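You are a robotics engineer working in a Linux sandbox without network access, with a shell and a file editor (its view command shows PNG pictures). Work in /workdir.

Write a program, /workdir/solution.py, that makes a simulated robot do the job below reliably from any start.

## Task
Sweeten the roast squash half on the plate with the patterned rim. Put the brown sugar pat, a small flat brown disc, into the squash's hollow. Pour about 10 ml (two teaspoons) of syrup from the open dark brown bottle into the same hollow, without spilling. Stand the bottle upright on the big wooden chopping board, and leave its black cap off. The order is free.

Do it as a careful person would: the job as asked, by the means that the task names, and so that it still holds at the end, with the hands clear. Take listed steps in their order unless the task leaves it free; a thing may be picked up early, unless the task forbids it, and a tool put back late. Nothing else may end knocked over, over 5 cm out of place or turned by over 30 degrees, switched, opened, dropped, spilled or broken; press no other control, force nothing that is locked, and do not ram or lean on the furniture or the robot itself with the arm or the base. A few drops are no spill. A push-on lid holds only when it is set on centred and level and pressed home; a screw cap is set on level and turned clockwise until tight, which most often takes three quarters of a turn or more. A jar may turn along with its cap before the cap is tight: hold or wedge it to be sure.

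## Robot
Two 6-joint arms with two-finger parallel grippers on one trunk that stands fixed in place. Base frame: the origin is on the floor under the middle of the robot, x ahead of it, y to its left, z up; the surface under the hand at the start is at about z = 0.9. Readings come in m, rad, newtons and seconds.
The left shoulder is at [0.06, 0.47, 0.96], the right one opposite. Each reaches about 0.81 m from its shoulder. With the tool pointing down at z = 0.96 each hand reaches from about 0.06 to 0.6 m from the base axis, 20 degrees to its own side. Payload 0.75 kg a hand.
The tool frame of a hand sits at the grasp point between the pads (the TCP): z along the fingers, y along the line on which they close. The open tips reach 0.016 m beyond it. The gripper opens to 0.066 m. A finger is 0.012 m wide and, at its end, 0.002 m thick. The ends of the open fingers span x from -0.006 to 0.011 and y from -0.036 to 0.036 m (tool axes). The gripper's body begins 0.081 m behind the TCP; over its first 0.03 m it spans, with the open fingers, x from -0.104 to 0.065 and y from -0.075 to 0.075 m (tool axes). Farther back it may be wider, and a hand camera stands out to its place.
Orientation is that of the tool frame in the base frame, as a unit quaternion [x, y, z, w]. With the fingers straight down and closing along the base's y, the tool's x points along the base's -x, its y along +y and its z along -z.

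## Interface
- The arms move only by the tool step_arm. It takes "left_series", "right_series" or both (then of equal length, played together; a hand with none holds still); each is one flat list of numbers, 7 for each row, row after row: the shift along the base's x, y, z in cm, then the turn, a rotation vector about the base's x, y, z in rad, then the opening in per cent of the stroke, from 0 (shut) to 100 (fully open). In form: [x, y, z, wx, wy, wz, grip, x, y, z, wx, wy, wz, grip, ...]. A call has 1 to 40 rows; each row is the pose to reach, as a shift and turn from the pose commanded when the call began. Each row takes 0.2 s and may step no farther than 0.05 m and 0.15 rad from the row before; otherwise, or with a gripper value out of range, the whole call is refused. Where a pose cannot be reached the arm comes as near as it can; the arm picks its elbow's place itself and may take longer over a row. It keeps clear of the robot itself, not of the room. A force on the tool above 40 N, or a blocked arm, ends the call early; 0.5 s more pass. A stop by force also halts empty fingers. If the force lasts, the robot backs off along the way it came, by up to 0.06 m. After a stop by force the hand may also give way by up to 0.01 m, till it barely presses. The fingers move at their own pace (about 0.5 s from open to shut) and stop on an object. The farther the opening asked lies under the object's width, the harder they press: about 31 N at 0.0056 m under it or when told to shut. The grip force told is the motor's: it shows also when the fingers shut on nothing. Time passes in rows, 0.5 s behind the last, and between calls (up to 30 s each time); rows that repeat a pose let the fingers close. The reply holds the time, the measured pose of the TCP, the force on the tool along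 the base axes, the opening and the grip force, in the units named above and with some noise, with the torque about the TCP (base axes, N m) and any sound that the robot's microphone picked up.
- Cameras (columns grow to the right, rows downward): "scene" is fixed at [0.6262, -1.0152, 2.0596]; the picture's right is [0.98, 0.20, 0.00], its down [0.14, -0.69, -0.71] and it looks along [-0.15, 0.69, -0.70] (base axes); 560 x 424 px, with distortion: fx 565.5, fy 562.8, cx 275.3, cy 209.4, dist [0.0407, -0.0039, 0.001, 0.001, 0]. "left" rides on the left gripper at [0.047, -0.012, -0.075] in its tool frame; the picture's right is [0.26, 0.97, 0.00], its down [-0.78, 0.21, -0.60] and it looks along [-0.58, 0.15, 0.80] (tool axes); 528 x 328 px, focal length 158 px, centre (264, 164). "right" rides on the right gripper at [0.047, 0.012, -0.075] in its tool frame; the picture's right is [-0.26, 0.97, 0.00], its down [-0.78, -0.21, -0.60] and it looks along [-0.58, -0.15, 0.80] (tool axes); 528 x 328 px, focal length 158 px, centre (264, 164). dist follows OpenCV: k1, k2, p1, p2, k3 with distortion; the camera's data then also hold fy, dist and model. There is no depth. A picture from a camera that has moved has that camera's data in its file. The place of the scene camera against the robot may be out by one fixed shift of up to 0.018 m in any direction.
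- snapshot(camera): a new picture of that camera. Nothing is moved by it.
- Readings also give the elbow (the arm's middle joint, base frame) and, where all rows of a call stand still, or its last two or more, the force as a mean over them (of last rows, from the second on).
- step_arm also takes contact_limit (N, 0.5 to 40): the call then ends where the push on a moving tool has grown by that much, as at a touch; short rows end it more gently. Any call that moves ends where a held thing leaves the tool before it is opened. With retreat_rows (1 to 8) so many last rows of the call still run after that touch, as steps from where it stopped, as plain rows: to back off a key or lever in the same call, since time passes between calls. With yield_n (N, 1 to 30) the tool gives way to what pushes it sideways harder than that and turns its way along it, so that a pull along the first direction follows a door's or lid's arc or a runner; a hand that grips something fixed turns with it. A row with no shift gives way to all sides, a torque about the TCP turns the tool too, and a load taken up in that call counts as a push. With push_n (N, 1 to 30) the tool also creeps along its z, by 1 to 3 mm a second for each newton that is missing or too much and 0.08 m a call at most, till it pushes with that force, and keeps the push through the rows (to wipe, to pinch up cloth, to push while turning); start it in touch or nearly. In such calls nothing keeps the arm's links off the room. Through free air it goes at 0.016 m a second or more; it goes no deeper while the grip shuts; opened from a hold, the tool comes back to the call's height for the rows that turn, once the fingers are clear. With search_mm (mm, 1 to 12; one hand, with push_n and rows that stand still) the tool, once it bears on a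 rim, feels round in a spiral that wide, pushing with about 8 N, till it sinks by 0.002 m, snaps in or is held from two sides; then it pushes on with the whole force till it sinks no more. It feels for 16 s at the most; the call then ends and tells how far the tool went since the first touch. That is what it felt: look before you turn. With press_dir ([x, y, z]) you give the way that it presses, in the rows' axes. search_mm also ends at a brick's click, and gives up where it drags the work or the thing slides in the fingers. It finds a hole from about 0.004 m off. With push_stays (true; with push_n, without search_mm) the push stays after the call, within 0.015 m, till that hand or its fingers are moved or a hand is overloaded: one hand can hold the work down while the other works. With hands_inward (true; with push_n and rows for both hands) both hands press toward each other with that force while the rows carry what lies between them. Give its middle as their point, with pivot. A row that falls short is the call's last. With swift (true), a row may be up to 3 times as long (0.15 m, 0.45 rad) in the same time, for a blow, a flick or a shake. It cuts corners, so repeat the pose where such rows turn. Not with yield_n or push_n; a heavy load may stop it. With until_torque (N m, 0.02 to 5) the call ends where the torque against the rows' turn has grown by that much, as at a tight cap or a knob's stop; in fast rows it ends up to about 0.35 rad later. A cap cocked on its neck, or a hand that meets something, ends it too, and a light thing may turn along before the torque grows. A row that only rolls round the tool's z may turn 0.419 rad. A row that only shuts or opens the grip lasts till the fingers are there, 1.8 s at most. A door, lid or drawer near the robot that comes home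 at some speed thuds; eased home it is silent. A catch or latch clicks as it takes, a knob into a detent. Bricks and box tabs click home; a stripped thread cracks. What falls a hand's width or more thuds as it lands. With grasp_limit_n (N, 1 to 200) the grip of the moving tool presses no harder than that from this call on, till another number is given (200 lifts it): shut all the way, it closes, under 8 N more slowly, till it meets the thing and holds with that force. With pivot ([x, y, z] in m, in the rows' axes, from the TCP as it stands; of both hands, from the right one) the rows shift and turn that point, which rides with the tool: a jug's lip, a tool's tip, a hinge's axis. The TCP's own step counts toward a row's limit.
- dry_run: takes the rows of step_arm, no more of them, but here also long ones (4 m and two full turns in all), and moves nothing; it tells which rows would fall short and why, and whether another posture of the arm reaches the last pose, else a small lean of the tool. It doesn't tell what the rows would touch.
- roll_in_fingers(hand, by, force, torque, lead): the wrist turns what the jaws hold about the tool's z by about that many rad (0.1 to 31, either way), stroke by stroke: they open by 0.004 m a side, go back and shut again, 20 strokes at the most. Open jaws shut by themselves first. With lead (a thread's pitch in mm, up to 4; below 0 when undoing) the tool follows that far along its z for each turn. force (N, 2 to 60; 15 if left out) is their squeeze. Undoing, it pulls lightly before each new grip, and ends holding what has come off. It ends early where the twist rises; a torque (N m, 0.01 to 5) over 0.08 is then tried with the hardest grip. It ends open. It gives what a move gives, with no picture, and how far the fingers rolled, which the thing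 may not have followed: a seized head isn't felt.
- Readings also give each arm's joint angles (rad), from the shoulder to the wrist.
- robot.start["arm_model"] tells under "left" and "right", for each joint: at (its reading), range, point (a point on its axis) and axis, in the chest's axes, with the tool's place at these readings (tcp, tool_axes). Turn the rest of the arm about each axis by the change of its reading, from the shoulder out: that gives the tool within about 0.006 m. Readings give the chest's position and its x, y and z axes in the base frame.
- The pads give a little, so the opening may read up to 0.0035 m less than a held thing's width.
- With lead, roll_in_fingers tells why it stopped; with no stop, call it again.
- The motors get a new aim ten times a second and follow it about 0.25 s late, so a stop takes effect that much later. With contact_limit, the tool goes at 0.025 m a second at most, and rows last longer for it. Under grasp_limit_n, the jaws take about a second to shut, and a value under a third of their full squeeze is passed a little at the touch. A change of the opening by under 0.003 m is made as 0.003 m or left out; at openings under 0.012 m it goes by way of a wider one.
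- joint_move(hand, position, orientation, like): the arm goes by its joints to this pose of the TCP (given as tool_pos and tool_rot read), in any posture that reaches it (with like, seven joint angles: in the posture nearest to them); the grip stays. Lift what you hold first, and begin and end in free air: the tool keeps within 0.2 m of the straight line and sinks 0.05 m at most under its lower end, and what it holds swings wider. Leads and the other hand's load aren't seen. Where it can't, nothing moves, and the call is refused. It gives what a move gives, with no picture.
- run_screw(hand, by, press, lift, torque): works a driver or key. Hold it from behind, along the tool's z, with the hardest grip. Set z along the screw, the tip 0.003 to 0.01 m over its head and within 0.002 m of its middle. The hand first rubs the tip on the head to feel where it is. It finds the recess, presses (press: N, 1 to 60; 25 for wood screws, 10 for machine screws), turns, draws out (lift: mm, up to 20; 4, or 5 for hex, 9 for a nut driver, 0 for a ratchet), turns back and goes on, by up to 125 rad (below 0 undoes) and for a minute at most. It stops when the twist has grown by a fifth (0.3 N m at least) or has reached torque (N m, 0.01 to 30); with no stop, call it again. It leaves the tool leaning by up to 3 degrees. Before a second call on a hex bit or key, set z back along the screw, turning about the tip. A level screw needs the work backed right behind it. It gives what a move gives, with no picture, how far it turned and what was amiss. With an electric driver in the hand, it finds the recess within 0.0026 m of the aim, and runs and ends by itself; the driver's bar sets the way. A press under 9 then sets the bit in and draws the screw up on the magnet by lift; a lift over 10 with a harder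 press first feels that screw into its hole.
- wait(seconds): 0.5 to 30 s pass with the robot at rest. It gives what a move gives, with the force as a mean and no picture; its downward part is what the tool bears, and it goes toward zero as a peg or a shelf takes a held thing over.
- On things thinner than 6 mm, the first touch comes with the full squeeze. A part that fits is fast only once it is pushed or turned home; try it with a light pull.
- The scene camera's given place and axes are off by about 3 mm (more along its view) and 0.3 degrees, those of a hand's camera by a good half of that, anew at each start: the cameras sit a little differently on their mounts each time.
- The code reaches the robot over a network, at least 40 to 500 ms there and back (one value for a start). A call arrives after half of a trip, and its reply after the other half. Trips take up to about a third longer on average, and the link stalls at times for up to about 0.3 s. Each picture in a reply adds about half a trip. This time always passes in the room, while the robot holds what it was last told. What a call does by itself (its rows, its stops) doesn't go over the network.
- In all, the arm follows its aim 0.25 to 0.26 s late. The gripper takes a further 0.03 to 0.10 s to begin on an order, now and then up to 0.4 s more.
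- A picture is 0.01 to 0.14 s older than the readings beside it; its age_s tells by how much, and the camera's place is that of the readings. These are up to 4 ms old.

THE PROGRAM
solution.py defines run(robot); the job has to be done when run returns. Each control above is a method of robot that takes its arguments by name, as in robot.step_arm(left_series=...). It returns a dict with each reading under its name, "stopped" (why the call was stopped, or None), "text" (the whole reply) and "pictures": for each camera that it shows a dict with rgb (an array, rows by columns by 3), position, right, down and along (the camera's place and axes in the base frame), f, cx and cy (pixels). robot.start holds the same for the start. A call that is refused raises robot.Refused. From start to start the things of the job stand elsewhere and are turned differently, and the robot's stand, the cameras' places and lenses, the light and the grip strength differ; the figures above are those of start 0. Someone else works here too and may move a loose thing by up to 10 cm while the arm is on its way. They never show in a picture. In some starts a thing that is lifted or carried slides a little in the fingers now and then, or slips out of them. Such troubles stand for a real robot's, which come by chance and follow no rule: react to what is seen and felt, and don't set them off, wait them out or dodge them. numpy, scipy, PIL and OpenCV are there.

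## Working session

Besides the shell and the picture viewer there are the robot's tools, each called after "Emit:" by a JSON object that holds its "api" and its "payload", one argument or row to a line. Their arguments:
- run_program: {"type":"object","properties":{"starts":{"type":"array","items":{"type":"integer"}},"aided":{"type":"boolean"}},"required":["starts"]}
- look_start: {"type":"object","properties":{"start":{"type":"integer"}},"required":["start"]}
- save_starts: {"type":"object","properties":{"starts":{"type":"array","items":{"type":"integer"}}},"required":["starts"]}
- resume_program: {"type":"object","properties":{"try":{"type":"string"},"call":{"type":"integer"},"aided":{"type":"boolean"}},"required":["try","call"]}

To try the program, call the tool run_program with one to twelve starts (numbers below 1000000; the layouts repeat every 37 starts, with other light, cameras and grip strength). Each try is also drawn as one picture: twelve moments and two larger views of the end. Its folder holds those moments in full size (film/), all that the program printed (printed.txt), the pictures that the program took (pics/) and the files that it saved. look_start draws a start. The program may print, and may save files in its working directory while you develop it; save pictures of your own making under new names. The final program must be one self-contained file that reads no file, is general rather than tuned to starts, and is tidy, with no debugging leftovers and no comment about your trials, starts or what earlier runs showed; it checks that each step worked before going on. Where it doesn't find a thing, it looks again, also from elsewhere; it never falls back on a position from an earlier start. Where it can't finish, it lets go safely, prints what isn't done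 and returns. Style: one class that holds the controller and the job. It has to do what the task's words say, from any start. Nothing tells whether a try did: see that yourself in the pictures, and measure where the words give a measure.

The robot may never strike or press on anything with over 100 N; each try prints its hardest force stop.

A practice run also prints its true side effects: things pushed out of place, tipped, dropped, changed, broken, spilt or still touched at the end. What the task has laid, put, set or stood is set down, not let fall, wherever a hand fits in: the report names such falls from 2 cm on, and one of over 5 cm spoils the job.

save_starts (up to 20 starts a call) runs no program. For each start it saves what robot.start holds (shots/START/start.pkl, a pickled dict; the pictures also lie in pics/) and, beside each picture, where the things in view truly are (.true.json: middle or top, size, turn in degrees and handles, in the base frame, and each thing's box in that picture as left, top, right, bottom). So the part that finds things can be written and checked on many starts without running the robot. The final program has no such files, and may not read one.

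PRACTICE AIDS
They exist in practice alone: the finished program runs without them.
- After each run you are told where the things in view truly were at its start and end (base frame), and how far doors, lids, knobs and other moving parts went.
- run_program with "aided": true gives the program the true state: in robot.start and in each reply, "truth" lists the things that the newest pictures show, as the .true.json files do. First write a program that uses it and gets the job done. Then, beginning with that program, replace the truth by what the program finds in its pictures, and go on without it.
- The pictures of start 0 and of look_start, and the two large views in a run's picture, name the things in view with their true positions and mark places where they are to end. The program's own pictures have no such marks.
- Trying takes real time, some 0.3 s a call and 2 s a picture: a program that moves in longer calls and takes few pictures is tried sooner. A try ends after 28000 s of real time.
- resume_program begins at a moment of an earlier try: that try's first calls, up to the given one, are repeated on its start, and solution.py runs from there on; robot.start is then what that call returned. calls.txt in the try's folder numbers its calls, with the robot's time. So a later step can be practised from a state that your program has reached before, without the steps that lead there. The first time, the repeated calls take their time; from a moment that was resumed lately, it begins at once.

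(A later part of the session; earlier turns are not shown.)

```bash
cd /workdir; sed -n 420,1002p dev/core.py
```

```text
            found = self.fit_round(view, shade, self.plate_outline, foot, UP, 0.012, 0.005, (5, 3, 2, 2))
        else:
            found = self.fit_round(view, shade, self.plate_outline, foot, UP, 0.015, 0.01 + least / 1200, (14, 10, 7, 4, 3, 2))
        self.note("plate", view.name, found.foot, found.share, found.hits)
        if found.share < 0.6 or found.hits < least:
            return None
        if view.name != "scene":
            self.level_view(view, found)
        return found.foot

    def find_pat(self, view, near, span):
        """The middle of the pat's underside, or None: a brown spot of its size, alone on a pale ground."""
        points, rgb, seen = self.overhead(view, near + PAT_HEIGHT / 2 * UP, span + 0.03, 0.001)
        if seen.sum() < 500:
            return None
        tone = np.log(self.blur(rgb, 1) + 8)
        relative = tone - self.ground(tone[seen])
        brown = seen & (relative[..., 1] < -0.35) & (relative @ [3, -2, -1] > 0.45)
        count, labels, stats, middles = cv2.connectedComponentsWithStats(
            cv2.morphologyEx(brown.astype(np.uint8), cv2.MORPH_OPEN, np.ones((5, 5))))
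        best, least = None, 1.1
        for label in range(1, count):
            column, row = np.round(middles[label]).astype(int)
            if not 80 < stats[label, cv2.CC_STAT_AREA] < 900 or min(row, column, len(seen) - 1 - max(row, column)) < 26:
                continue
            window = np.s_[row - 26:row + 27, column - 26:column + 27]
            distance = np.linalg.norm(points[window] - points[row, column], axis=-1)
            ring = seen[window] & (distance > 0.018) & (distance < 0.026)
            if ring.sum() < 300 or not seen[window][distance < 0.008].all():
                continue
            local = tone[window] - self.ground(tone[window][ring])
            red, green, blue = local[distance < 0.005].mean(0)
            spot = points[window][(labels[window] == label) & (local[..., 1] < 0.42 * green)]
            if len(spot) < 80:
                continue
            width, length = 4 * np.sqrt(np.linalg.eigvalsh(np.cov(spot[:, :2].T)))
            pale, clutter = (local[ring][:, 1] > -0.35).mean(), brown[window][ring].mean()
            misfit = np.linalg.norm([(width - 0.017) / 0.007, (length - 0.02) / 0.012, (green + 1) / 0.6, clutter / 0.15,
                                     (red - green - 0.26) / 0.16, (green - blue - 0.2) / 0.18, (1 - pale) / 0.8])
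            self.note("spot", points[row, column], width, length, green, red - green, green - blue, pale, clutter, misfit)
            if misfit < least:
                best, least = spot.mean(0) - PAT_HEIGHT / 2 * UP, misfit
        return best

    def flesh_shade(self, view):
        """How yellow the picture is: the squash's flesh is bright in this, glaze and syrup are dark."""
        return 3 * np.maximum(view.rgb[..., 1] - view.rgb[..., 2], 0)

    def find_hollow(self, view, near, span):
        """The middle of the hollow's floor, or None: a dark disc with yellow flesh round it."""
        shade, rise = self.flesh_shade(view), (GLAZE_LEVEL - HOLLOW_FLOOR) * UP
        scale = view.focal[0] / np.linalg.norm(near - view.eye)
        places = self.grid(near + rise, (span, span, 0), 0.004)
        score, seen = self.contrast(view, self.blur(shade, 0.002 * scale),
                                    self.circle_outline(view.eye, places, UP, 1.15 * GLAZE_RADIUS, 24, 1), 0.006 * scale)
        place = places[np.argmax(np.minimum(score, 0.3).sum(1) / np.maximum(seen.sum(1), 14))]
        numbers, share, hits = self.align(
            view, shade, lambda n: self.circle_outline(view.eye, place + [n[0], n[1], 0], UP, 1.05 * GLAZE_RADIUS + n[2], 48, 1),
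            [0.005, 0.005, 0.002], np.maximum(np.array([0.006, 0.004, 0.003]) * scale, 2))
        place = place + [*numbers[:2], 0]
        pixels = self.project(view, self.circle_outline(view.eye, place + 0.01 * UP, UP, 0.031, 48, 1)[0])[None]
        red, green, blue = self.sample(view.rgb, pixels)[self.sample(view.clear, pixels, False) > 0].T
        yellow = np.sum((blue < 0.5 * red) & (green - blue > 0.12 * red))
        self.note("hollow", place, share, hits, numbers[2], yellow, len(red))
        return place - rise if share > 0.45 and hits > 14 and yellow > 0.7 * len(red) else None

    def locate_hollow(self, view):
        """Bring the places of the plate and the hollow up to date from a view of the right hand."""
        plate = self.find_plate(view, self.plate, 0.12)
        if plate is not None:
            self.hollow, self.plate = self.hollow + plate - self.plate, plate
        hollow = self.find_hollow(view, self.hollow, 0.02)
        if hollow is None:
            hollow = self.find_hollow(view, np.r_[self.plate[:2], self.hollow[2]], 0.07)
        if hollow is not None:
            self.hollow = hollow
        return hollow is not None

    def pool_volume(self, view):
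        """The millilitres of syrup in the hollow, from how wide the pool has spread up the flaring wall."""
        centre = self.hollow + (GLAZE_LEVEL - HOLLOW_FLOOR) * UP
        (_, _, depth), share, _ = self.align(
            view, self.flesh_shade(view),
            lambda n: self.circle_outline(view.eye, centre + n + 0.002 * UP, UP, GLAZE_RADIUS + HOLLOW_FLARE * (n[2] + 0.002), 96, 1),
            [0.001, 0.001, 0.004], (8, 5, 3, 2, 2))
        radius = GLAZE_RADIUS + HOLLOW_FLARE * (depth + 0.002)
        return 1e6 * np.pi * (radius ** 3 - GLAZE_RADIUS ** 3) / (3 * HOLLOW_FLARE) if share > 0.3 else None

    @staticmethod
    def bottle_shade(view, distance):
        """The picture's green, with the label's print and stripes wiped out."""
        size = 2 * int(0.0025 * view.focal[0] / distance) + 1
        return cv2.morphologyEx(view.rgb[..., 1], cv2.MORPH_CLOSE, cv2.getStructuringElement(cv2.MORPH_ELLIPSE, (size, size)))

    def bottle_score(self, view, shade, feet, axis, gap):
        """How well the picture shows a bottle at each of these places: label borders and flanks must all be there."""
        score, _ = self.contrast(view, self.blur(shade, gap / 2), self.bottle_outline(view.eye, feet, axis, 8), gap)
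        score = np.minimum(score, 0.4)
        parts = [score[:, :8], score[:, 8:16], score[:, 20:30], score[:, 30:]]
        means = np.array([part.mean(1) for part in parts])
        return means.mean(0) + means[:2].min(0)

    def find_bottle(self, view, near, span):
        """The middle of the standing bottle's foot, or None."""
        feet = self.grid(near, (span, span, 0), 0.005)
        scale = view.focal[0] / np.linalg.norm(near + 0.06 * UP - view.eye)
        score = self.bottle_score(view, view.rgb[..., 1], feet, UP, 0.007 * scale)
        fixed = view.name == "scene"
        fits = []
        for _ in range(5):
            peak = feet[np.argmax(score)]
            score[np.linalg.norm(feet - peak, axis=1) < 0.025] = -np.inf
            scale = view.focal[0] / np.linalg.norm(peak + 0.06 * UP - view.eye)
            close = self.grid(peak, (0.018, 0.018, 0 if fixed else 0.012), 0.003)
            shade = self.bottle_shade(view, view.focal[0] / scale)
            peak = close[np.argmax(self.bottle_score(view, shade, close, UP, 0.004 * scale))]
            reaches = np.maximum(np.array([0.004, 0.003, 0.002, 0.001]) * scale, 2)
            fits.append(self.fit_round(view, shade, self.bottle_outline, peak, UP,
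                                       (0.008, 0.008, 0.0005 if fixed else 0.008), 0.005 if fixed else 0.05, reaches))
            if fits[-1].hits > 55 and fits[-1].share > 0.7:
                break
        found = max(fits, key=lambda fit: fit.hits)
        if found.share < 0.55 or found.hits < 38:
            return None
        if not fixed:
            self.level_view(view, found)
        return found.foot

    def find_held_bottle(self, view):
        """Measure how the bottle sits in the left hand; it may have slid or swivelled between the pads."""
        shade = self.bottle_shade(view, 0.06)
        guesses = []
        for angle in np.arange(-20, 61, 4) * DEG:
            axis, aside = view.tool @ [-np.cos(angle), 0, -np.sin(angle)], view.tool @ [-np.sin(angle), 0, np.cos(angle)]
            feet = np.array([view.tcp - height * axis + depth * aside for height in np.arange(0.02, 0.11, 0.002)
                             for depth in np.arange(-0.016, 0.013, 0.002)])
            score = self.bottle_score(view, shade, feet, axis, 5)
            guesses.append((score.max(), feet[np.argmax(score)], axis))
        guesses.sort(key=lambda guess: -guess[0])
        guesses.insert(0, (0, view.tcp + view.tool @ self.held.foot, view.tool @ self.held.axis))
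        found = max((self.fit_round(view, shade, self.bottle_outline, foot, axis, 0.003, 0.05, (8, 6, 4, 3, 2))
                     for _, foot, axis in guesses[:5]), key=lambda fit: fit.hits)
        self.note("held", found.share, found.hits, view.tool.T @ (found.foot - view.tcp), view.tool.T @ found.axis)
        if found.share < 0.4 or found.hits < 25:
            return False
        self.held = SimpleNamespace(foot=view.tool.T @ (found.foot - view.tcp), axis=view.tool.T @ found.axis)
        return True

    def map_board(self, view):
        """A level map at the board's height: its points, and their distances from all but bare wood and from tall things."""
        points, rgb, seen = self.overhead(view, SHOULDER["left"] * [1, 1, 0] + [0.6, 0, COUNTER + BOARD_TOP], 0.48, MAP_STEP)
        tone = np.log(self.blur(view.rgb, 0.7) + 8) - self.ground(np.log(rgb[seen] + 8))
        red, green, blue = np.moveaxis(tone, -1, 0)
        wood = (view.clear > 0) & (red - green > 0.16) & (red - green < 0.8) & (green - blue > 0.08) & (green > -1.5)
        on_map = self.sample(wood * -green, self.project(view, points), False)
        if np.count_nonzero(on_map) > 1000:
            wood &= -green < np.median(on_map[on_map != 0]) + 0.4
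        layers = [cv2.medianBlur(self.sample(wood.astype(np.uint8), self.project(view, points + height * UP), False), 3)
                  for height in np.arange(0, 0.11, 0.02)]
        bare = MAP_STEP * cv2.distanceTransform(np.pad(layers[0], 1), cv2.DIST_L2, 5)[1:-1, 1:-1]
        top = np.zeros_like(layers[0])
        if bare.max() > 0.03:
            cv2.fillPoly(top, [cv2.convexHull(cv2.findNonZero((bare > 0.025).astype(np.uint8)))], 1)
        hidden = cv2.morphologyEx(1 - np.max(layers, 0), cv2.MORPH_OPEN, np.ones((3, 3)))
        tall = hidden & cv2.dilate(top, np.ones((9, 9))) & seen
        return SimpleNamespace(points=points, bare=bare, open=MAP_STEP * cv2.distanceTransform(1 - tall, cv2.DIST_L2, 5))

    def board_spot(self, board, bare):
        """The best place for the bottle, or None: on bare wood, in reach, with room for the hand behind it."""
        points = board.points
        reach = np.linalg.norm((points - SHOULDER["left"])[..., :2], axis=-1)
        out = (points - SHOULDER["left"])[..., :2] / reach[..., None]
        cells = (points - points[0, 0])[..., :2] / MAP_STEP
        room = np.min([self.sample(board.open, cells - back * out / MAP_STEP) for back in np.arange(0, 0.25, 0.03)], 0)
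        score = np.minimum(np.minimum(bare, room - 0.07) / 0.11, 1) * (reach < 0.73) - 0.3 * np.abs(reach - 0.6)
        best = np.unravel_index(np.argmax(score), score.shape)
        self.note("boardspot", points[best], bare[best], room[best], reach[best])
        return points[best] if bare[best] > 0.04 and room[best] > 0.1 and reach[best] < 0.73 else None

    def seek(self, hand, name, find):
        """Look for a thing with the scene camera, then with the hand's camera from one place after another."""
        side = np.sign(SHOULDER[hand][1])
        near = np.array([0.42, 0.15 * side, COUNTER])
        place = find(self.look("scene"), near, 0.35)
        for reach, bearing in LOOKOUTS:
            if place is not None:
                break
            point = SHOULDER[hand] + [reach * np.cos(bearing), -side * reach * np.sin(bearing), 0.22]
            self.move(hand, np.r_[point, 60 * DEG, PARK[hand][4]], tries=0)
            place = find(self.look(hand), near, 0.35)
        if place is None:
            raise Unfinished(f"the {name} was not found")
        return place

    def find_squash(self):
        """Find the plate and the hollow on it, unless their places are known."""
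        if self.plate is None:
            self.plate = self.seek("right", "plate", self.find_plate)
            self.hollow = self.plate + HOLLOW_FLOOR * UP
            self.move("right", self.watch_pose(0.15, 0.25), tries=0)
            self.locate_hollow(self.look("right"))

    def watch_hollow(self):
        """Put the right hand's camera close over the hollow, a little to the side, and return what it sees."""
        self.find_squash()
        for _ in range(4):
            goal = self.watch_pose(0.105, 0.15)
            if np.linalg.norm((goal - self.pose("right"))[:3]) > 0.012:
                self.move("right", goal, 0.1, tries=1)
            view, before = self.look("right"), self.hollow
            if self.locate_hollow(view) and np.linalg.norm(self.hollow - before) < 0.012:
                return view
        self.plate = None
        raise Unfinished("the squash's hollow was not found")

    def watch_pose(self, back, height):
        """The right hand's pose that has its camera this far behind and above the hollow."""
        pose = np.r_[self.hollow - back * self.outward("right", self.hollow) + height * UP, 35 * DEG, PARK["right"][4]]
        pose[:3] -= self.axes("right", pose) @ LENS_PLACE["right"]
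        return pose

    # ------------------------------------------------------------------ the sugar pat

    def holds(self, hand):
        low, high = (0.04, 0.06) if hand == "left" else (0.006, 0.025)
        return self.grip[hand] == 0 and low < self.state[hand + "_gripper_width"] < high

    def tip_pose(self, point):
        """The right hand's pose, from above, that puts the middle of its fingertips at the point."""
        pose = np.r_[point, self.steepest("right", point + 0.02 * UP, 76 * DEG), PARK["right"][4]]
        pose[:3] -= self.true_axes("right", pose) @ TIP
        return pose

    def take_pat(self, pat):
        """Come down on the pat step by step, looking anew before each, and pinch it lightly."""
        heights = (0.1, 0.05, 0.018)
        stage = 0
        for _ in range(12):
            self.move("right", self.tip_pose(pat + heights[stage] * UP), within=0.002 if stage == 2 else 0.008)
            seen = self.find_pat(self.look("right"), pat, 0.13)
            if seen is None:
                raise Unfinished("the sugar pat was lost from sight")
            seen[2] = COUNTER + np.interp(np.linalg.norm((seen - self.plate)[:2]), *PLATE_PROFILE.T)
            moved, pat = np.linalg.norm(seen - pat), seen
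            self.note("pat", stage, pat, moved)
            stage = 0 if moved > 0.03 else stage + (moved < 0.005 or stage < 2)
            if stage == len(heights):
< truncated lines 248-273 >
... * UP), (0.009, 0.009, 0.0045), 0.0045), 2)
            if not self.locate_hollow(view):
                self.plate = None
                raise Unfinished("the squash's hollow was lost from sight")
            self.note("lay", self.hollow, self.hollow - before)
            if np.linalg.norm(self.hollow - before) < 0.004:
                break
        self.move("right", self.tip_pose(self.hollow + 0.008 * UP), 0.03, within=0.002, tries=2)
        self.set_grip("right", self.state["right_gripper_width"] + 0.008)
        self.shift("right", 0, 0.06, 0.04)
        self.set_grip("right", STROKE)

    def shows_pat(self, view):
        """Whether the pat's matt top stands out of the dark glaze in the hollow."""
        points, rgb, seen = self.overhead(view, self.hollow + 0.008 * UP, 0.02, 0.001)
        distance = np.linalg.norm((points - self.hollow)[..., :2], axis=-1)
        green = rgb[..., 1] + 5
        spot = cv2.erode(self.blur(green, 1), np.ones((6, 6)))[seen & (distance < 0.014)]
        self.note("patspot", spot.max() / np.percentile(green[distance < 0.02], 25))
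        return spot.size > 0 and spot.max() > 1.3 * np.percentile(green[distance < 0.02], 25)

    def add_pat(self):
        if not self.holds("right"):
            if "right" in self.origin and self.shows_pat(self.watch_hollow()):
                return
            self.park("right")
            pat = self.seek("right", "sugar pat", self.find_pat)
            self.find_squash()
            self.take_pat(pat)
        self.find_squash()
        self.lay_pat()
        if not self.shows_pat(self.watch_hollow()):
            raise Unfinished("the sugar pat does not show in the hollow")

    # ------------------------------------------------------------------ the bottle

    def upright_pose(self, point, axis):
        """The left hand's pose at this point for which an axis (tool frame) truly stands upright."""
        pose = np.r_[point, np.arctan2(-axis[2], -axis[0]), 0]
        for _ in range(5):
            error = np.cross(self.true_axes("left", pose) @ axis, UP)
            out = self.outward("left", pose)
            pose[3] += error @ np.cross(UP, out)
            pose[4] += error @ out / np.cos(pose[3])
        return pose

    def standing_pose(self, foot):
        """The left hand's pose that holds the bottle upright with its foot at this point."""
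        pose = self.upright_pose(foot, self.held.axis)
        return self.upright_pose(foot - self.true_axes("left", pose) @ self.held.foot, self.held.axis)

    def facing_pose(self, foot, back, rise, pitch):
        """The left hand's pose this far behind and above its grasp of the standing bottle; the pitch in degrees."""
        point = foot - back * self.outward("left", foot) + (GRASP_HEIGHT + rise) * UP
        return self.upright_pose(point, np.array([-np.cos(pitch * DEG), 0, -np.sin(pitch * DEG)]))

    def take_bottle(self):
        """Close in on the bottle step by step, looking anew before each, and shut the fingers on its label."""
        foot = self.seek("left", "bottle", self.find_bottle)
        stages = ((0.14, 0.12, 50), (0.08, 0.025, 30), (0.04, 0, 28), (0.014, 0, 28), (-0.004, 0, 28))  # back, up, pitch
        stage = 0
        for _ in range(16):
            back, rise, pitch = stages[stage]
            back = min(back, np.linalg.norm((foot - SHOULDER["left"])[:2]) - 0.2)
            self.move("left", self.facing_pose(foot, back, rise, pitch), 0.12 if stage < 2 else 0.04,
                      within=0.002 if stage else 0.01)
            view = self.look("left")
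            foot = self.find_bottle(view, foot, 0.12 if stage < 3 else 0.02)
            if foot is None:
                raise Unfinished("the bottle was lost from sight")
            miss = view.tcp + back * self.outward("left", foot) - foot - (GRASP_HEIGHT + rise) * UP
            aside = abs(miss @ view.tool[:, 1])
            self.note("bottle", stage, foot, miss, aside, self.lean["left"] / DEG)
            if np.linalg.norm(miss) > 0.035 and stage:
                stage = 0
            elif aside < (0.03, 0.012, 0.004, 0.004, 0.004)[stage]:
                stage += 1
            if stage == len(stages):
                break
        else:
            raise Unfinished("the hand did not come to rest at the bottle")
        self.held = SimpleNamespace(foot=view.tool.T @ (foot - view.tcp) * [1, 0, 1], axis=view.tool.T @ UP)
        self.origin["left"] = foot
        self.set_grip("left", 0)
        if not self.holds("left"):
            raise Unfinished("the fingers missed the bottle")
        self.shift("left", 0, 0.05)
        self.check_bottle()

    def check_bottle(self):
        """See that the bottle is still in the hand, and how. Returns the view, with the bottle left out."""
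        view = self.look("left")
        if not self.holds("left") or not self.find_held_bottle(view):
            raise Unfinished("the bottle slipped in the fingers")
        foot, axis = view.tcp + view.tool @ self.held.foot, view.tool @ self.held.axis
        self.hide(view, np.concatenate([self.circle_outline(view.eye, foot + height * axis, axis, radius, 16, 1)[0]
                                        for height, radius in BOTTLE_PROFILE]), 6)
        return view

    def stand_bottle(self, place):
        """Carry the bottle there upright, near the shoulder first and then straight outward; set it down and back off."""
        for toward in (self.pose("left"), place):
            foot = SHOULDER["left"] * [1, 1, 0] + 0.38 * self.outward("left", toward) + CARRY_HEIGHT * UP
            self.move("left", self.standing_pose(foot), 0.12, within=0.012, tries=1)
        self.check_bottle()
        self.move("left", self.standing_pose(np.r_[place[:2], CARRY_HEIGHT]), 0.1, within=0.006)
        self.check_bottle()
        self.set_down("left", self.standing_pose(place))
        self.set_grip("left", STROKE)
        self.shift("left", 0.055, 0.025, 0.04)
        self.move("left", self.facing_pose(place, 0.12, 0.08, 45), 0.1, tries=0)
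        foot = self.find_bottle(self.look("left"), place, 0.05)
        self.note("stands", foot, place)
        self.park("left")
        if foot is None and self.find_bottle(self.look("scene"), place, 0.08) is None:
            print("Not done: the bottle is not seen to stand where it was put.")

    def put_bottle_away(self):
        self.fetch_bottle()
        self.park("right")
        board = self.map_board(self.survey)
        spot = self.board_spot(board, np.minimum(board.bare, self.map_board(self.look("scene")).bare + 0.02))
        if spot is None:
            spot = self.board_spot(board, board.bare)
        if spot is None:
            raise Unfinished("no free place was found on the board")
        self.stand_bottle(spot)

    def survey_board(self):
        """View the board from near the left shoulder, where whatever is in the hand's way also hides the wood."""
        for aside in (0, -0.12, 0.12):
            self.move("left", PARK["left"] + [0, aside, 0, 0, 0], tries=0)
            self.survey = self.look("left")
            board = self.map_board(self.survey)
            if self.board_spot(board, board.bare) is not None:
                break

    def fetch_bottle(self):
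        """Unless the bottle is in the hand: survey the board while the camera's view is free, then take the bottle."""
        if not self.holds("left"):
            self.survey_board()
            self.take_bottle()
            self.tip_view(self.survey)

    # ------------------------------------------------------------------ pouring

    @staticmethod
    def lip(foot, axis):
        """The lowest point of the mouth of a tilted bottle."""
        down = axis * axis[2] - UP
        return foot + BOTTLE_HEIGHT * axis + NECK * down / max(np.linalg.norm(down), 0.1)

    def pour_pose(self, target, tilt, pitch=POUR_PITCH):
        """The left hand's pose with the bottle's lip over the target.

        For pouring the hand is all but level, so the bottle keeps its tilt even if it swivels between the pads."""
        pose = np.r_[target + POUR_HEIGHT * UP, pitch, tilt]
        for _ in range(8):
            pose[3] = self.steepest("left", pose[:3], pitch)
            axes = self.true_axes("left", pose)
            axis = axes @ self.held.axis
            pose[:2] = (target - self.lip(axes @ self.held.foot, axis))[:2]
            pose[4] += 1.2 * (tilt - np.arccos(axis[2]))
        return pose

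    def aim(self):
        """The hollow's place in the left arm's own readings, from what its camera sees of the plate past the bottle."""
        target, sightings = self.hollow, 0
        for tilt, rise, pitch in ((45, 0.06, 30), (62, 0.02, 4), (55, 0.08, 30), (64, 0.04, 4)):
            self.move("left", self.pour_pose(target + rise * UP, tilt * DEG, pitch * DEG), 0.1, tries=1)
            plate = self.find_plate(self.check_bottle(), target + self.plate - self.hollow, 0.03, 18)
            if plate is not None:
                target, sightings = plate + self.hollow - self.plate, sightings + 1
                self.note("aim", target - self.hollow, self.lean["left"] / DEG)
            if sightings == 2:
                break
        if not sightings:
            raise Unfinished("the bottle could not be aimed at the hollow")
        return target

    def poured(self, view):
        volume = self.pool_volume(view)
        if volume is None:
            raise Unfinished("the pool of syrup was lost from sight")
        if self.unsweetened is None:
            self.unsweetened = volume
        return volume - self.unsweetened

    def pour(self, target, tilt):
        """Tilt on from here in small, steady steps till the dose is all but there, then tilt back.

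        Returns the greatest tilt."""
        def lean_to(goal, rows):
            step = self.pour_pose(target, goal) - self.pour_pose(target, tilt)
            return self.play("left", [self.command["left"] + step * (row + 1) / rows for row in range(rows)])

        self.move("left", self.pour_pose(target, tilt), 0.05, 0.25)
        first = poured = self.poured(self.look("right"))
        gain = 0
        try:
            while poured + 1.7 * max(gain, 0) + 0.4 < DOSE:
                step = DEG * (0.5 if poured > first + 0.5 else np.interp(tilt / DEG, (74, 82), (2, 0.5)))
                if tilt > 115 * DEG:
                    raise Unfinished("the bottle is empty")
                stopped = lean_to(tilt + step, 1)
                tilt += step
                if stopped or not self.holds("left"):
                    raise Unfinished(stopped or "the bottle slipped out of the fingers")
                gain = self.poured(self.look("right")) - poured
                poured += gain
                self.note("pour", tilt / DEG, poured)
        finally:
            lean_to(tilt - 12 * DEG, 3)
        self.state = self.robot.wait(seconds=1.5)
        return tilt

    def right_bottle(self):
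        """Turn the bottle upright, so that a last drop would still fall into the hollow."""
        pose = self.pose("left")
        axes = self.true_axes("left", pose)
        foot, axis = pose[:3] + axes @ self.held.foot, axes @ self.held.axis
        if np.arccos(axis[2]) > 50 * DEG:
            below = np.r_[self.lip(foot, axis)[:2], self.hollow[2] + 0.02]
            self.move("left", self.pour_pose(below, 45 * DEG), 0.06, 0.4, tries=0)
        point = self.pose("left")[:3] - 0.1 * self.outward("left", pose)
        self.move("left", self.standing_pose(np.r_[point[:2], CARRY_HEIGHT]), 0.1, tries=0)

    def add_syrup(self):
        self.fetch_bottle()
        if self.poured(self.watch_hollow()) > DOSE - 1.5:
            return
        target, tilt = self.aim(), 66 * DEG
        for _ in range(3):
            tilt = self.pour(target, tilt) - 3 * DEG
            poured = self.poured(self.look("right"))
            self.note("poured", poured)
            if poured > DOSE - 1.5:
                break
        self.park("right")
        self.right_bottle()
        if abs(poured - DOSE) > 3:
            print(f"The hollow got about {poured:.0f} ml of syrup instead of {DOSE:.0f} ml.")

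    # ------------------------------------------------------------------ the job

    def park(self, hand):
        """Take a hand back, up and out of the way."""
        if np.linalg.norm((self.pose(hand) - PARK[hand])[:3]) > 0.03:
            if self.pose(hand)[2] < 1.04:
                self.shift(hand, 0.04 if hand == "right" else 0.1, 0.04, 0.1)
            pose = self.pose(hand)
            self.shift(hand, max(np.linalg.norm((pose - np.r_[SHOULDER[hand], 0, 0])[:2]) - 0.33, 0), max(1.13 - pose[2], 0), 0.15)
            self.move(hand, PARK[hand], 0.2, 0.6, tries=0)

    def recover(self):
        """After a mishap: the bottle upright if it is held, empty hands open and out of the way."""
        for hand in ("right", "left"):
            if not self.holds(hand):
                self.set_grip(hand, STROKE if hand == "left" else max(self.state["right_gripper_width"], 0.03))
                self.park(hand)
                self.set_grip(hand, STROKE)
            elif hand == "left":
                self.right_bottle()
            else:
                self.shift(hand, 0, max(COUNTER + 0.09 - self.pose(hand)[2], 0))

    def put_pat_back(self):
        if self.holds("right"):
            self.move("right", self.origin["right"] + [0, 0, 0.06, 0, 0], 0.1)
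            self.move("right", self.origin["right"] + [0, 0, 0.004, 0, 0], 0.04)
            self.set_grip("right", 0.042)
            self.recover()

    def finish(self):
        if self.holds("left"):
            self.stand_bottle(self.origin["left"])
        for hand in SHOULDER:
            self.park(hand)

    def get_ready(self):
        for hand in SHOULDER:
            self.calibrate_lens(self.view(hand, self.robot.start["pictures"][hand]))
            self.swing(hand, PARK[hand])

    def attempt(self, step, failure, tries):
        """Do a step, anew after each mishap; say so if it stays undone."""
        troubles = (Unfinished, self.robot.Refused)
        for _ in range(tries):
            try:
                return step()
            except troubles as trouble:
                reason = trouble
                self.note("TROUBLE", step.__name__, [str(trouble)])
                with suppress(*troubles):
                    self.recover()
        print(f"Not done: {failure} ({reason}).")

    def do(self):
        self.attempt(self.get_ready, "the hands did not reach their starting places", 2)
        self.attempt(self.add_pat, "the sugar pat is not in the hollow", 5)
        self.attempt(self.put_pat_back, "the sugar pat is still in the hand", 2)
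        self.attempt(self.add_syrup, "the syrup is not poured", 4)
        self.attempt(self.put_bottle_away, "the bottle does not stand on the board", 3)
        self.attempt(self.finish, "the hands are not clear", 2)

    def note(self, *values):
        pass


def run(robot):
    SquashJob(robot).do()
```

```bash
cd /workdir; cat dev/dbg.py dev/mk.py dev/full.py dev/rp.py dev/show.py dev/zoom.py dev/off.py dev/ed.py
```

```text
import pickle, sys
np.set_printoptions(suppress=True, precision=4, linewidth=220)
class Counted:
    def __init__(s, robot): s._r=robot; s.calls=0; s.start=robot.start; s.Refused=robot.Refused; s.t=0; s.truth=None
    def __getattr__(s, n):
        f=getattr(s._r,n)
        def g(**k):
            s.calls+=1; r=f(**k); s.t=r.get('t',s.t); s.truth=r.get('truth'); return r
        return g
class Debug(SquashJob):
    MUTE=('spot',)
    def __init__(s, robot):
        s.log=[]; s.tag=''; s.notes=open('notes.txt','w')
        super().__init__(Counted(robot))
    def note(s,*v):
        print(f"[{s.robot.t:.1f} c{s.robot.calls} p{len(s.log)-1}]",*[round(float(x),4) if isinstance(x,(float,np.floating)) else x[:30] if isinstance(x,str) else x for x in v],file=s.notes,flush=True)
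    def truth(s,n):
        for t in s.robot.truth or s.state.get('truth') or []:
            if t['name']==n: return t
    def view(s,name,picture):
        f=sys._getframe(2 if sys._getframe(1).f_code.co_name=='look' else 1).f_code.co_name
        s.log.append(dict(tag=f"{len(s.log)}{s.tag or f}",cam=name,pic=picture,call=s.robot.calls,t=s.robot.t,last={k:v for k,v in s.state.items() if k not in('pictures','text','arm_model')},truth=s.robot.truth or s.state.get('truth'),
            mem=pickle.dumps({k:v for k,v in vars(s).items() if k not in('robot','state','log','notes') and not hasattr(v,'rgb') and not callable(v)})))
        return super().view(name,picture)
    def recall(s):
        vars(s).update(pickle.loads(MEM)); s.tag=''
    def save(s): pickle.dump(s.log,open('log.pkl','wb'))
import sys,pickle
src=open('dev/core.py').read().split('\ndef run(robot)')[0]+open('dev/dbg.py').read()
if len(sys.argv)>2:
    l=pickle.load(open(f'runs/{sys.argv[2]}/log.pkl','rb'))[int(sys.argv[3])]; src+=f"\nMEM={l['mem']!r}\n"; print('call',l.get('call'),l['tag'])
src+=open(f'dev/{sys.argv[1]}.py').read(); compile(src,'s','exec'); open('solution.py','w').write(src)
def run(robot):
    e=Debug(robot)
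    try: e.do()
    finally: e.save()
"""Short report of debug runs: rp.py RUN [v]"""
from off import *
import glob,re
def lipof(t):
    h=np.radians(t['yaw']); return h
for d in sorted(glob.glob(f'runs/{sys.argv[1]}_start*'),key=lambda d:int(d.split('start')[1])):
    N=open(d+'/notes.txt').read().splitlines(); print('==',d,open(d+'/printed.txt').read().strip()[:600])
    g=lambda k:[l.split('] ',1)[1][len(k)+1:] for l in N if l.split('] ',1)[1].startswith(k+' ')]
    P=[tuple(map(float,x.split())) for x in g('pour')]
    print('  pour',' '.join(f'{a:.1f}:{b:.1f}' for a,b in P if b>0.45),'| noise',np.round([min([b for a,b in P] or [0])],2),'=>',g('poured'))
    print('  shut',g('shut'),'patspot',g('patspot'),'spot',g('boardspot')[-1:],'stands',g('stands'))
    for l in N:
        if 'TROUBLE' in l: print('  ',l)
    L=pickle.load(open(d+'/log.pkl','rb')); J=SquashJob.__new__(SquashJob)
    ps=[l for l in L if l['tag'].endswith('pour') and tr(l,'maple syrup bottle')]
    if ps:
        l=ps[-1]; t=tr(l,'maple syrup bottle'); restore(J,l); p=J.pose('left'); a=J.true_axes('left',p)@J.held.axis
        lip=np.array(t['centre'])+0.075*a; h=[x for x in l['truth'] if x['name'].startswith('squash')][0]; h=h.get('top') or h.get('centre') or h
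        print('  lip-hollow',np.round((lip-np.array(h))*1000),'tilt',t['tilt'],round(np.degrees(np.arccos(a[2])),1),'lean',np.round(J.lean['left']/DEG,1),'aim',[re.sub(r'\s+',' ',x.split(']')[0]) for x in g('aim')])
    D=g('down'); print('  down',len(D),re.sub(r'\s+',' ',D[-1]) if D else '')
import sys; sys.path.insert(0,'dev')
from mont import *
import pickle,glob
# usage: show.py cols scale RUN:ids RUN:ids ...
ims=[];lab=[]
for a in sys.argv[3:]:
    r,_,ids=a.partition(':'); L=pickle.load(open(glob.glob(f'runs/{r}*')[0]+'/log.pkl','rb')) if not glob.glob(f'runs/{r}') else pickle.load(open(f'runs/{r}/log.pkl','rb'))
    sel=[]
    for t in (ids.split(',') if ids else [f'0-{len(L)-1}']):
        if t[0].isdigit():
            lo,_,hi=t.partition('-'); sel+=list(range(int(lo),int(hi or lo)+1))
        else: sel+=[i for i,l in enumerate(L) if t in l['tag']]
    for i in sel:
        if i<len(L): ims.append(np.ascontiguousarray(L[i]['pic']['rgb'][:,:,::-1])); lab.append(r.split('start')[-1]+':'+L[i]['tag'])
h=min(i.shape[0] for i in ims)
ims=[i if i.shape[0]==h else cv2.resize(i,None,fx=h/i.shape[0],fy=h/i.shape[0],interpolation=cv2.INTER_AREA) for i in ims]
mont(ims,int(sys.argv[1]),'dev/m0.png',scale=float(sys.argv[2]),labels=lab)
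import sys; sys.path.insert(0,'dev')
from mont import *
import pickle
L=pickle.load(open(sys.argv[1]+'/log.pkl','rb'))
ids=[int(i) for i in sys.argv[2].split(',')]; x,y,w,h,k,cols=[float(v) for v in sys.argv[3].split(',')]; x,y,w,h=map(int,(x,y,w,h)); g=float(sys.argv[4]) if len(sys.argv)>4 else 0.7
mont([cv2.resize((255*(L[i]['pic']['rgb'][y:y+h,x:x+w,::-1]/255.)**g).astype(np.uint8),None,fx=k,fy=k,interpolation=cv2.INTER_CUBIC) for i in ids],int(cols),'dev/m0.png',labels=[L[i]['tag'] for i in ids])
import sys,pickle,json,os,time; sys.path.insert(0,'dev')
from types import SimpleNamespace
import numpy as np, cv2
from mont import mont
from vis import draw
import core
from core import *
np.set_printoptions(suppress=True,linewidth=200)
def start(i):
    s=pickle.load(open(f'shots/{i}/start.pkl','rb')); T={}
    for c in ['scene','left','right']:
        for t in json.load(open(f'shots/{i}/pics/000_{c}.true.json'))['things']: T[t['name']]=t
    return s,T
def job(i):
    s,T=start(i); J=SquashJob(SimpleNamespace(start=s))
    for h in('left','right'): J.calibrate_lens(J.view(h,s['pictures'][h]))
    return J,s,T
def foot(t): return np.r_[t['centre'][:2],t['foot_top_z'][0]]
def logview(J,l):
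    J.state=l['last']; return J.view(l['cam'],l['pic'])
def crop(im,uv,k,w=200):
    c=((uv.max(0)+uv.min(0))/2*k).astype(int); p=cv2.copyMakeBorder(im,w,w,w,w,0); c=np.clip(c,0,[im.shape[1],im.shape[0]]); return p[c[1]:c[1]+2*w,c[0]:c[0]+2*w]
def pr(*a): print('    ',*[x if isinstance(x,str) else np.round(x,4) for x in a])
def tr(l,name):
    for t in l['truth'] or []:
        if t['name']==name: return t
def loadlog(run): return pickle.load(open(f'runs/{run}/log.pkl','rb'))
def restore(J,l):
    for k,v in pickle.loads(l['mem']).items():
        if k!='tag': setattr(J,k,v)
    return logview(J,l)
import re
def sub_method(name,new,path='dev/core.py'):
    """Replace method `name` (with decorators) by `new`."""
    s=open(path).read()
    m=re.search(r'(    @\w+\n)?    def '+name+r'\(.*?(?=\n\n    (?:def |@|# ---)|\n\n\n|\Z)',s,re.S)
    assert m,name
    new=new.strip('\n')
    s=s[:m.start()]+new+s[m.end():] if new else s[:m.start()]+s[m.end()+2:]
    open(path,'w').write(s)
def add_after(name,new,path='dev/core.py'):
    s=open(path).read()
    m=re.search(r'(    @\w+\n)?    def '+name+r'\(.*?(?=\n\n    (?:def |@|# ---)|\n\n\n|\Z)',s,re.S)
    assert m,name
    open(path,'w').write(s[:m.end()]+'\n\n'+new.strip('\n')+s[m.end():])
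def rep(a,b,path='dev/core.py'):
    s=open(path).read(); assert s.count(a)==1,(s.count(a),a); open(path,'w').write(s.replace(a,b))
```

```bash
cd /workdir; sed -n 655,700p dev/core.py; cat runs/029_start3/notes.txt | cut -c1-170 | tail -90; sed -n 95,165p runs/029_start3/calls.txt | cut -c1-160; ls runs/029_start3
```

```text
        heights = (0.1, 0.05, 0.018)
        stage = 0
        for _ in range(12):
            self.move("right", self.tip_pose(pat + heights[stage] * UP), within=0.002 if stage == 2 else 0.008)
            seen = self.find_pat(self.look("right"), pat, 0.13)
            if seen is None:
                raise Unfinished("the sugar pat was lost from sight")
            seen[2] = COUNTER + np.interp(np.linalg.norm((seen - self.plate)[:2]), *PLATE_PROFILE.T)
            moved, pat = np.linalg.norm(seen - pat), seen
            self.note("pat", stage, pat, moved)
            stage = 0 if moved > 0.03 else stage + (moved < 0.005 or stage < 2)
            if stage == len(heights):
                break
        else:
            raise Unfinished("the hand did not come to rest over the sugar pat")
        self.grip["right"] = 100 * 0.042 / STROKE
        self.move("right", self.tip_pose(pat + 0.01 * UP), 0.03, within=0.0015, tries=2)
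        self.touch_down("right", self.tip_pose(pat)[2])
        self.play("right", [self.command["right"] + [0, 0, 0.002, 0, 0]])
        self.origin["right"] = self.pose("right")
        self.note("down", self.pose("right") - self.tip_pose(pat), self.state["right_force"])
        self.set_grip("right", 0, grasp_limit_n=4)
        self.note("shut", self.state["right_gripper_width"], self.state["right_grasp_force"])
        if not self.holds("right"):
            raise Unfinished("the fingers missed the sugar pat")
        self.shift("right", 0, 0.047)

    def lay_pat(self):
        """Carry the pat low over the hollow, centre it by the camera and set it down."""
        aside = (self.pose("right")[:3] - self.hollow) * [1, 1, 0]
        if np.linalg.norm(aside) > 0.12:
            self.move("right", self.tip_pose(self.hollow + 0.1 * self.unit(aside) + 0.047 * UP), 0.1, tries=0)
        for _ in range(6):
            self.move("right", self.tip_pose(self.hollow + 0.047 * UP), 0.08, within=0.002)
            if not self.holds("right"):
                raise Unfinished("the sugar pat slipped out of the fingers")
            view, before = self.look("right"), self.hollow
            self.hide(view, self.grid(view.tcp + view.tool @ (TIP - 0.004 * UP), (0.009, 0.009, 0.0045), 0.0045), 2)
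            if not self.locate_hollow(view):
                self.plate = None
                raise Unfinished("the squash's hollow was lost from sight")
            self.note("lay", self.hollow, self.hollow - before)
            if np.linalg.norm(self.hollow - before) < 0.004:
                break
        self.move("right", self.tip_pose(self.hollow + 0.008 * UP), 0.03, within=0.002, tries=2)
        self.set_grip("right", self.state["right_gripper_width"] + 0.008)
[133.9 c134 p52] TROUBLE add_syrup ['stopped in row 5 (left hand): the force on the tool passed its limit at 40 N (the readings are from after the stop); the commanded po
[149.9 c143 p53] plate right [ 0.4078 -0.1463  0.9047] 0.9257 162
[149.9 c143 p53] hollow [ 0.4006 -0.1291  0.9284] 0.7708 37 0.0043 48 48
[151.8 c146 p54] plate right [ 0.4076 -0.1457  0.9043] 0.9118 155
[151.8 c146 p54] hollow [ 0.4015 -0.1299  0.9283] 0.8542 41 0.0045 46 48
[156.2 c149 p55] held 0.7183 51 [0.0496 0.0003 0.0172] [-0.8636  0.001  -0.5042]
[156.2 c149 p55] plate left [ 0.4144 -0.1485  0.8946] 0.9714 68
[156.2 c149 p55] aim [ 0.0065 -0.0021 -0.0097] [ 3.0365 -1.2578  0.    ]
[160.6 c152 p56] held 0.7647 52 [0.0487 0.0015 0.0186] [-0.8544 -0.0214 -0.5191]
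[160.6 c152 p56] plate left [ 0.4113 -0.1496  0.8977] 0.925 37
[160.6 c152 p56] aim [ 0.0042 -0.0029 -0.0071] [ 3.4855 -1.0578  0.    ]
[166.8 c157 p56] TROUBLE add_syrup ['stopped in row 1 (left hand): the arm was blocked; the commanded pose is now the measured one']
[182.3 c166 p57] plate right [ 0.4058 -0.144   0.9045] 0.6725 115
[182.3 c166 p57] hollow [ 0.3998 -0.1284  0.9288] 0.8125 39 0.0045 48 48
[184.4 c169 p58] held 0.7812 50 [0.051  0.0024 0.0205] [-0.8229 -0.0472 -0.5663]
[184.4 c169 p58] plate left [ 0.4143 -0.1662  0.8995] 1.0 2
[188.5 c172 p59] held 0.7833 47 [0.055  0.0011 0.0231] [-0.8054 -0.019  -0.5924]
[188.5 c172 p59] plate left [ 0.4161 -0.1484  0.901 ] 0.9231 36
[188.5 c172 p59] aim [ 0.0092 -0.0019 -0.0036] [ 3.802  -0.4083  0.    ]
[192.1 c175 p60] held 0.6769 44 [0.0577 0.0016 0.0203] [-0.8525 -0.0404 -0.5211]
[192.1 c175 p60] plate left [ 0.4112 -0.1453  0.8946] 0.907 39
[192.1 c175 p60] aim [ 0.0049 -0.0034 -0.0102] [ 3.4069 -1.1092  0.    ]
[199.7 c183 p62] pour 68.0 6.6355
[200.6 c185 p63] pour 70.0 6.609
[201.5 c187 p64] pour 72.0 6.6448
[202.5 c189 p65] pour 74.0 6.558
[203.5 c191 p66] pour 76.0 6.8184
[204.6 c193 p67] pour 77.625 6.6427
[205.5 c195 p68] pour 78.9453 6.8072
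[206.5 c197 p69] pour 80.0181 6.7929
[207.6 c199 p70] pour 80.8897 6.8253
[208.7 c201 p71] pour 81.5979 6.8384
[209.6 c203 p72] pour 82.1733 6.6827
[210.8 c205 p73] pour 82.6733 6.7659
[211.8 c207 p74] pour 83.1733 6.7373
[212.7 c209 p75] pour 83.6733 6.8621
[213.7 c211 p76] pour 84.1733 6.7536
[214.6 c213 p77] pour 84.6733 7.121
[215.6 c215 p78] pour 85.1733 7.0181
[216.7 c217 p79] pour 85.6733 7.063
[217.7 c219 p80] pour 86.1733 7.2875
[218.6 c221 p81] pour 86.6733 7.131
[219.6 c223 p82] pour 87.1733 6.6725
[220.7 c225 p83] pour 87.6733 6.888
[221.7 c227 p84] pour 88.1733 7.2115
[222.7 c229 p85] pour 88.6733 6.9254
[223.7 c231 p86] pour 89.1733 7.2149
[224.6 c233 p87] pour 89.6733 6.7524
[225.6 c235 p88] pour 90.1733 7.1176
[226.6 c237 p89] pour 90.6733 6.8349
[227.5 c239 p90] pour 91.1733 6.7584
[228.5 c241 p91] pour 91.6733 7.0253
[229.4 c243 p92] pour 92.1733 6.6806
[230.4 c245 p93] pour 92.6733 6.9208
[231.3 c247 p94] pour 93.1733 7.1876
[232.3 c249 p95] pour 93.6733 7.209
[233.3 c251 p96] pour 94.1733 6.9439
[234.2 c253 p97] pour 94.6733 7.4029
[235.2 c255 p98] pour 95.1733 7.1193
[236.2 c257 p99] pour 95.6733 7.1904
[237.2 c259 p100] pour 96.1733 7.0698
[238.3 c261 p101] pour 96.6733 6.8665
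[239.4 c263 p102] pour 97.1733 7.0934
[240.3 c265 p103] pour 97.6733 7.2334
[241.3 c267 p104] pour 98.1733 7.2385
[242.2 c269 p105] pour 98.6733 7.1378
[243.2 c271 p106] pour 99.1733 7.0073
[244.2 c273 p107] pour 99.6733 7.0549
[245.1 c275 p108] pour 100.1733 6.7207
[246.1 c277 p109] pour 100.6733 9.7871
[249.7 c280 p110] poured 12.1981
[262.4 c286 p111] boardspot [0.712 0.198 0.938] 0.076 0.1449 0.7065
[270.4 c290 p112] held 0.6897 40 [0.0602 0.0019 0.0244] [-0.8179 -0.0473 -0.5734]
[279.8 c296 p113] held 0.8333 45 [0.0582 0.0007 0.0261] [-0.7821 -0.0114 -0.623 ]
[281.9 c297 p113] down [-0.0024  0.0009  0.057  -0.0488 -0.0249] 0.008 [-9.9, 3.3, -10.3]
[282.8 c298 p113] down [-0.0037  0.0018  0.0631 -0.0479 -0.0128] 0.016 [-19.9, 6.4, -9.8]
[283.8 c299 p113] down [-0.0038  0.0022  0.0644 -0.0467 -0.009 ] 0.024 [-24.7, 9.1, -7.9]
[284.9 c300 p113] down [-0.002   0.0013  0.058  -0.0304 -0.0082] 0.032 [2.8, 0.0, 1.5]
[285.9 c301 p113] down [-0.0017  0.0016  0.049  -0.0154  0.0015] 0 [-19.8, 7.0, -6.2]
[286.9 c302 p113] down [-0.0017  0.0011  0.0399 -0.0026 -0.0021] 0 [-19.9, 7.8, -7.0]
[287.9 c303 p113] down [-0.0008  0.0011  0.0365 -0.0068 -0.0042] 0 [4.7, -0.9, 3.9]
[288.8 c304 p113] down [ 0.0001  0.0001  0.0257 -0.0029 -0.0041] 0 [6.5, -2.6, 3.3]
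[289.8 c305 p113] down [-0.0006 -0.0006  0.0104  0.0114  0.0018] 0 [12.9, -4.6, 3.7]
[290.8 c306 p113] down [-0.0004 -0.0006  0.0063  0.0132  0.0017] 0 [15.4, -6.0, 3.7]
[291.8 c307 p113] down [-0.     -0.0006  0.0016  0.0132  0.0019] 0 [16.4, -5.4, 4.0]
[292.8 c308 p113] down [ 0.0008 -0.0015 -0.0012  0.0047  0.0041] 0 [29.4, -10.1, 7.9]
[293.8 c309 p113] down [ 0.0004 -0.0015 -0.0013  0.0005  0.0062] 0.004 [23.3, -8.7, 7.3]
[294.8 c310 p113] down [ 0.0006 -0.0029 -0.0023 -0.0094  0.0054] 0.008 [29.0, -11.7, 8.9]
[295.7 c311 p113] down [ 0.0002 -0.0033 -0.0031 -0.0144  0.0074] 0.012 [27.7, -11.3, 11.2]
[303.4 c317 p114] stands [0.7104 0.1995 0.9311] [0.712 0.198 0.938]
95 98.4 s step_arm
96 98.5 s snapshot
97 99.6 s step_arm
98 99.7 s snapshot
99 100.5 s step_arm
100 100.6 s snapshot
101 101.5 s step_arm
102 101.6 s snapshot
103 102.5 s step_arm
104 102.5 s snapshot
105 103.5 s step_arm
106 103.6 s snapshot
107 104.5 s step_arm
108 104.6 s snapshot
109 105.6 s step_arm
110 105.6 s snapshot
111 106.5 s step_arm
112 106.6 s snapshot
113 107.5 s step_arm
114 107.6 s snapshot
115 108.5 s step_arm
116 108.5 s snapshot
117 109.4 s step_arm
118 109.5 s snapshot
119 110.3 s step_arm
120 110.4 s snapshot
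121 111.8 s step_arm
122 113.9 s wait
123 113.9 s snapshot
124 115.4 s step_arm
125 117.0 s step_arm
126 120.2 s step_arm
127 123.4 s step_arm
128 124.6 s step_arm
129 125.7 s step_arm
130 126.9 s step_arm
131 127.9 s step_arm
132 132.1 s step_arm
133 132.2 s snapshot
134 133.9 s step_arm
135 135.1 s step_arm
136 136.5 s step_arm
137 138.1 s step_arm
138 141.3 s step_arm
139 142.5 s step_arm
140 144.9 s step_arm
141 149.1 s step_arm
142 149.9 s step_arm
143 149.9 s snapshot
144 151.0 s step_arm
145 151.8 s step_arm
146 151.9 s snapshot
147 155.4 s step_arm
148 156.2 s step_arm
149 156.3 s snapshot
150 159.6 s step_arm
151 160.6 s step_arm
152 160.7 s snapshot
153 163.5 s step_arm
154 164.3 s step_arm
155 165.1 s step_arm
156 166.0 s step_arm
157 166.8 s step_arm
158 168.0 s step_arm
159 169.4 s step_arm
160 171.0 s step_arm
161 174.2 s step_arm
162 175.3 s step_arm
163 176.5 s step_arm
164 178.1 s step_arm
165 182.3 s step_arm
calls.txt
film
film.png
log.pkl
notes.txt
pics
printed.txt
solution.py
```

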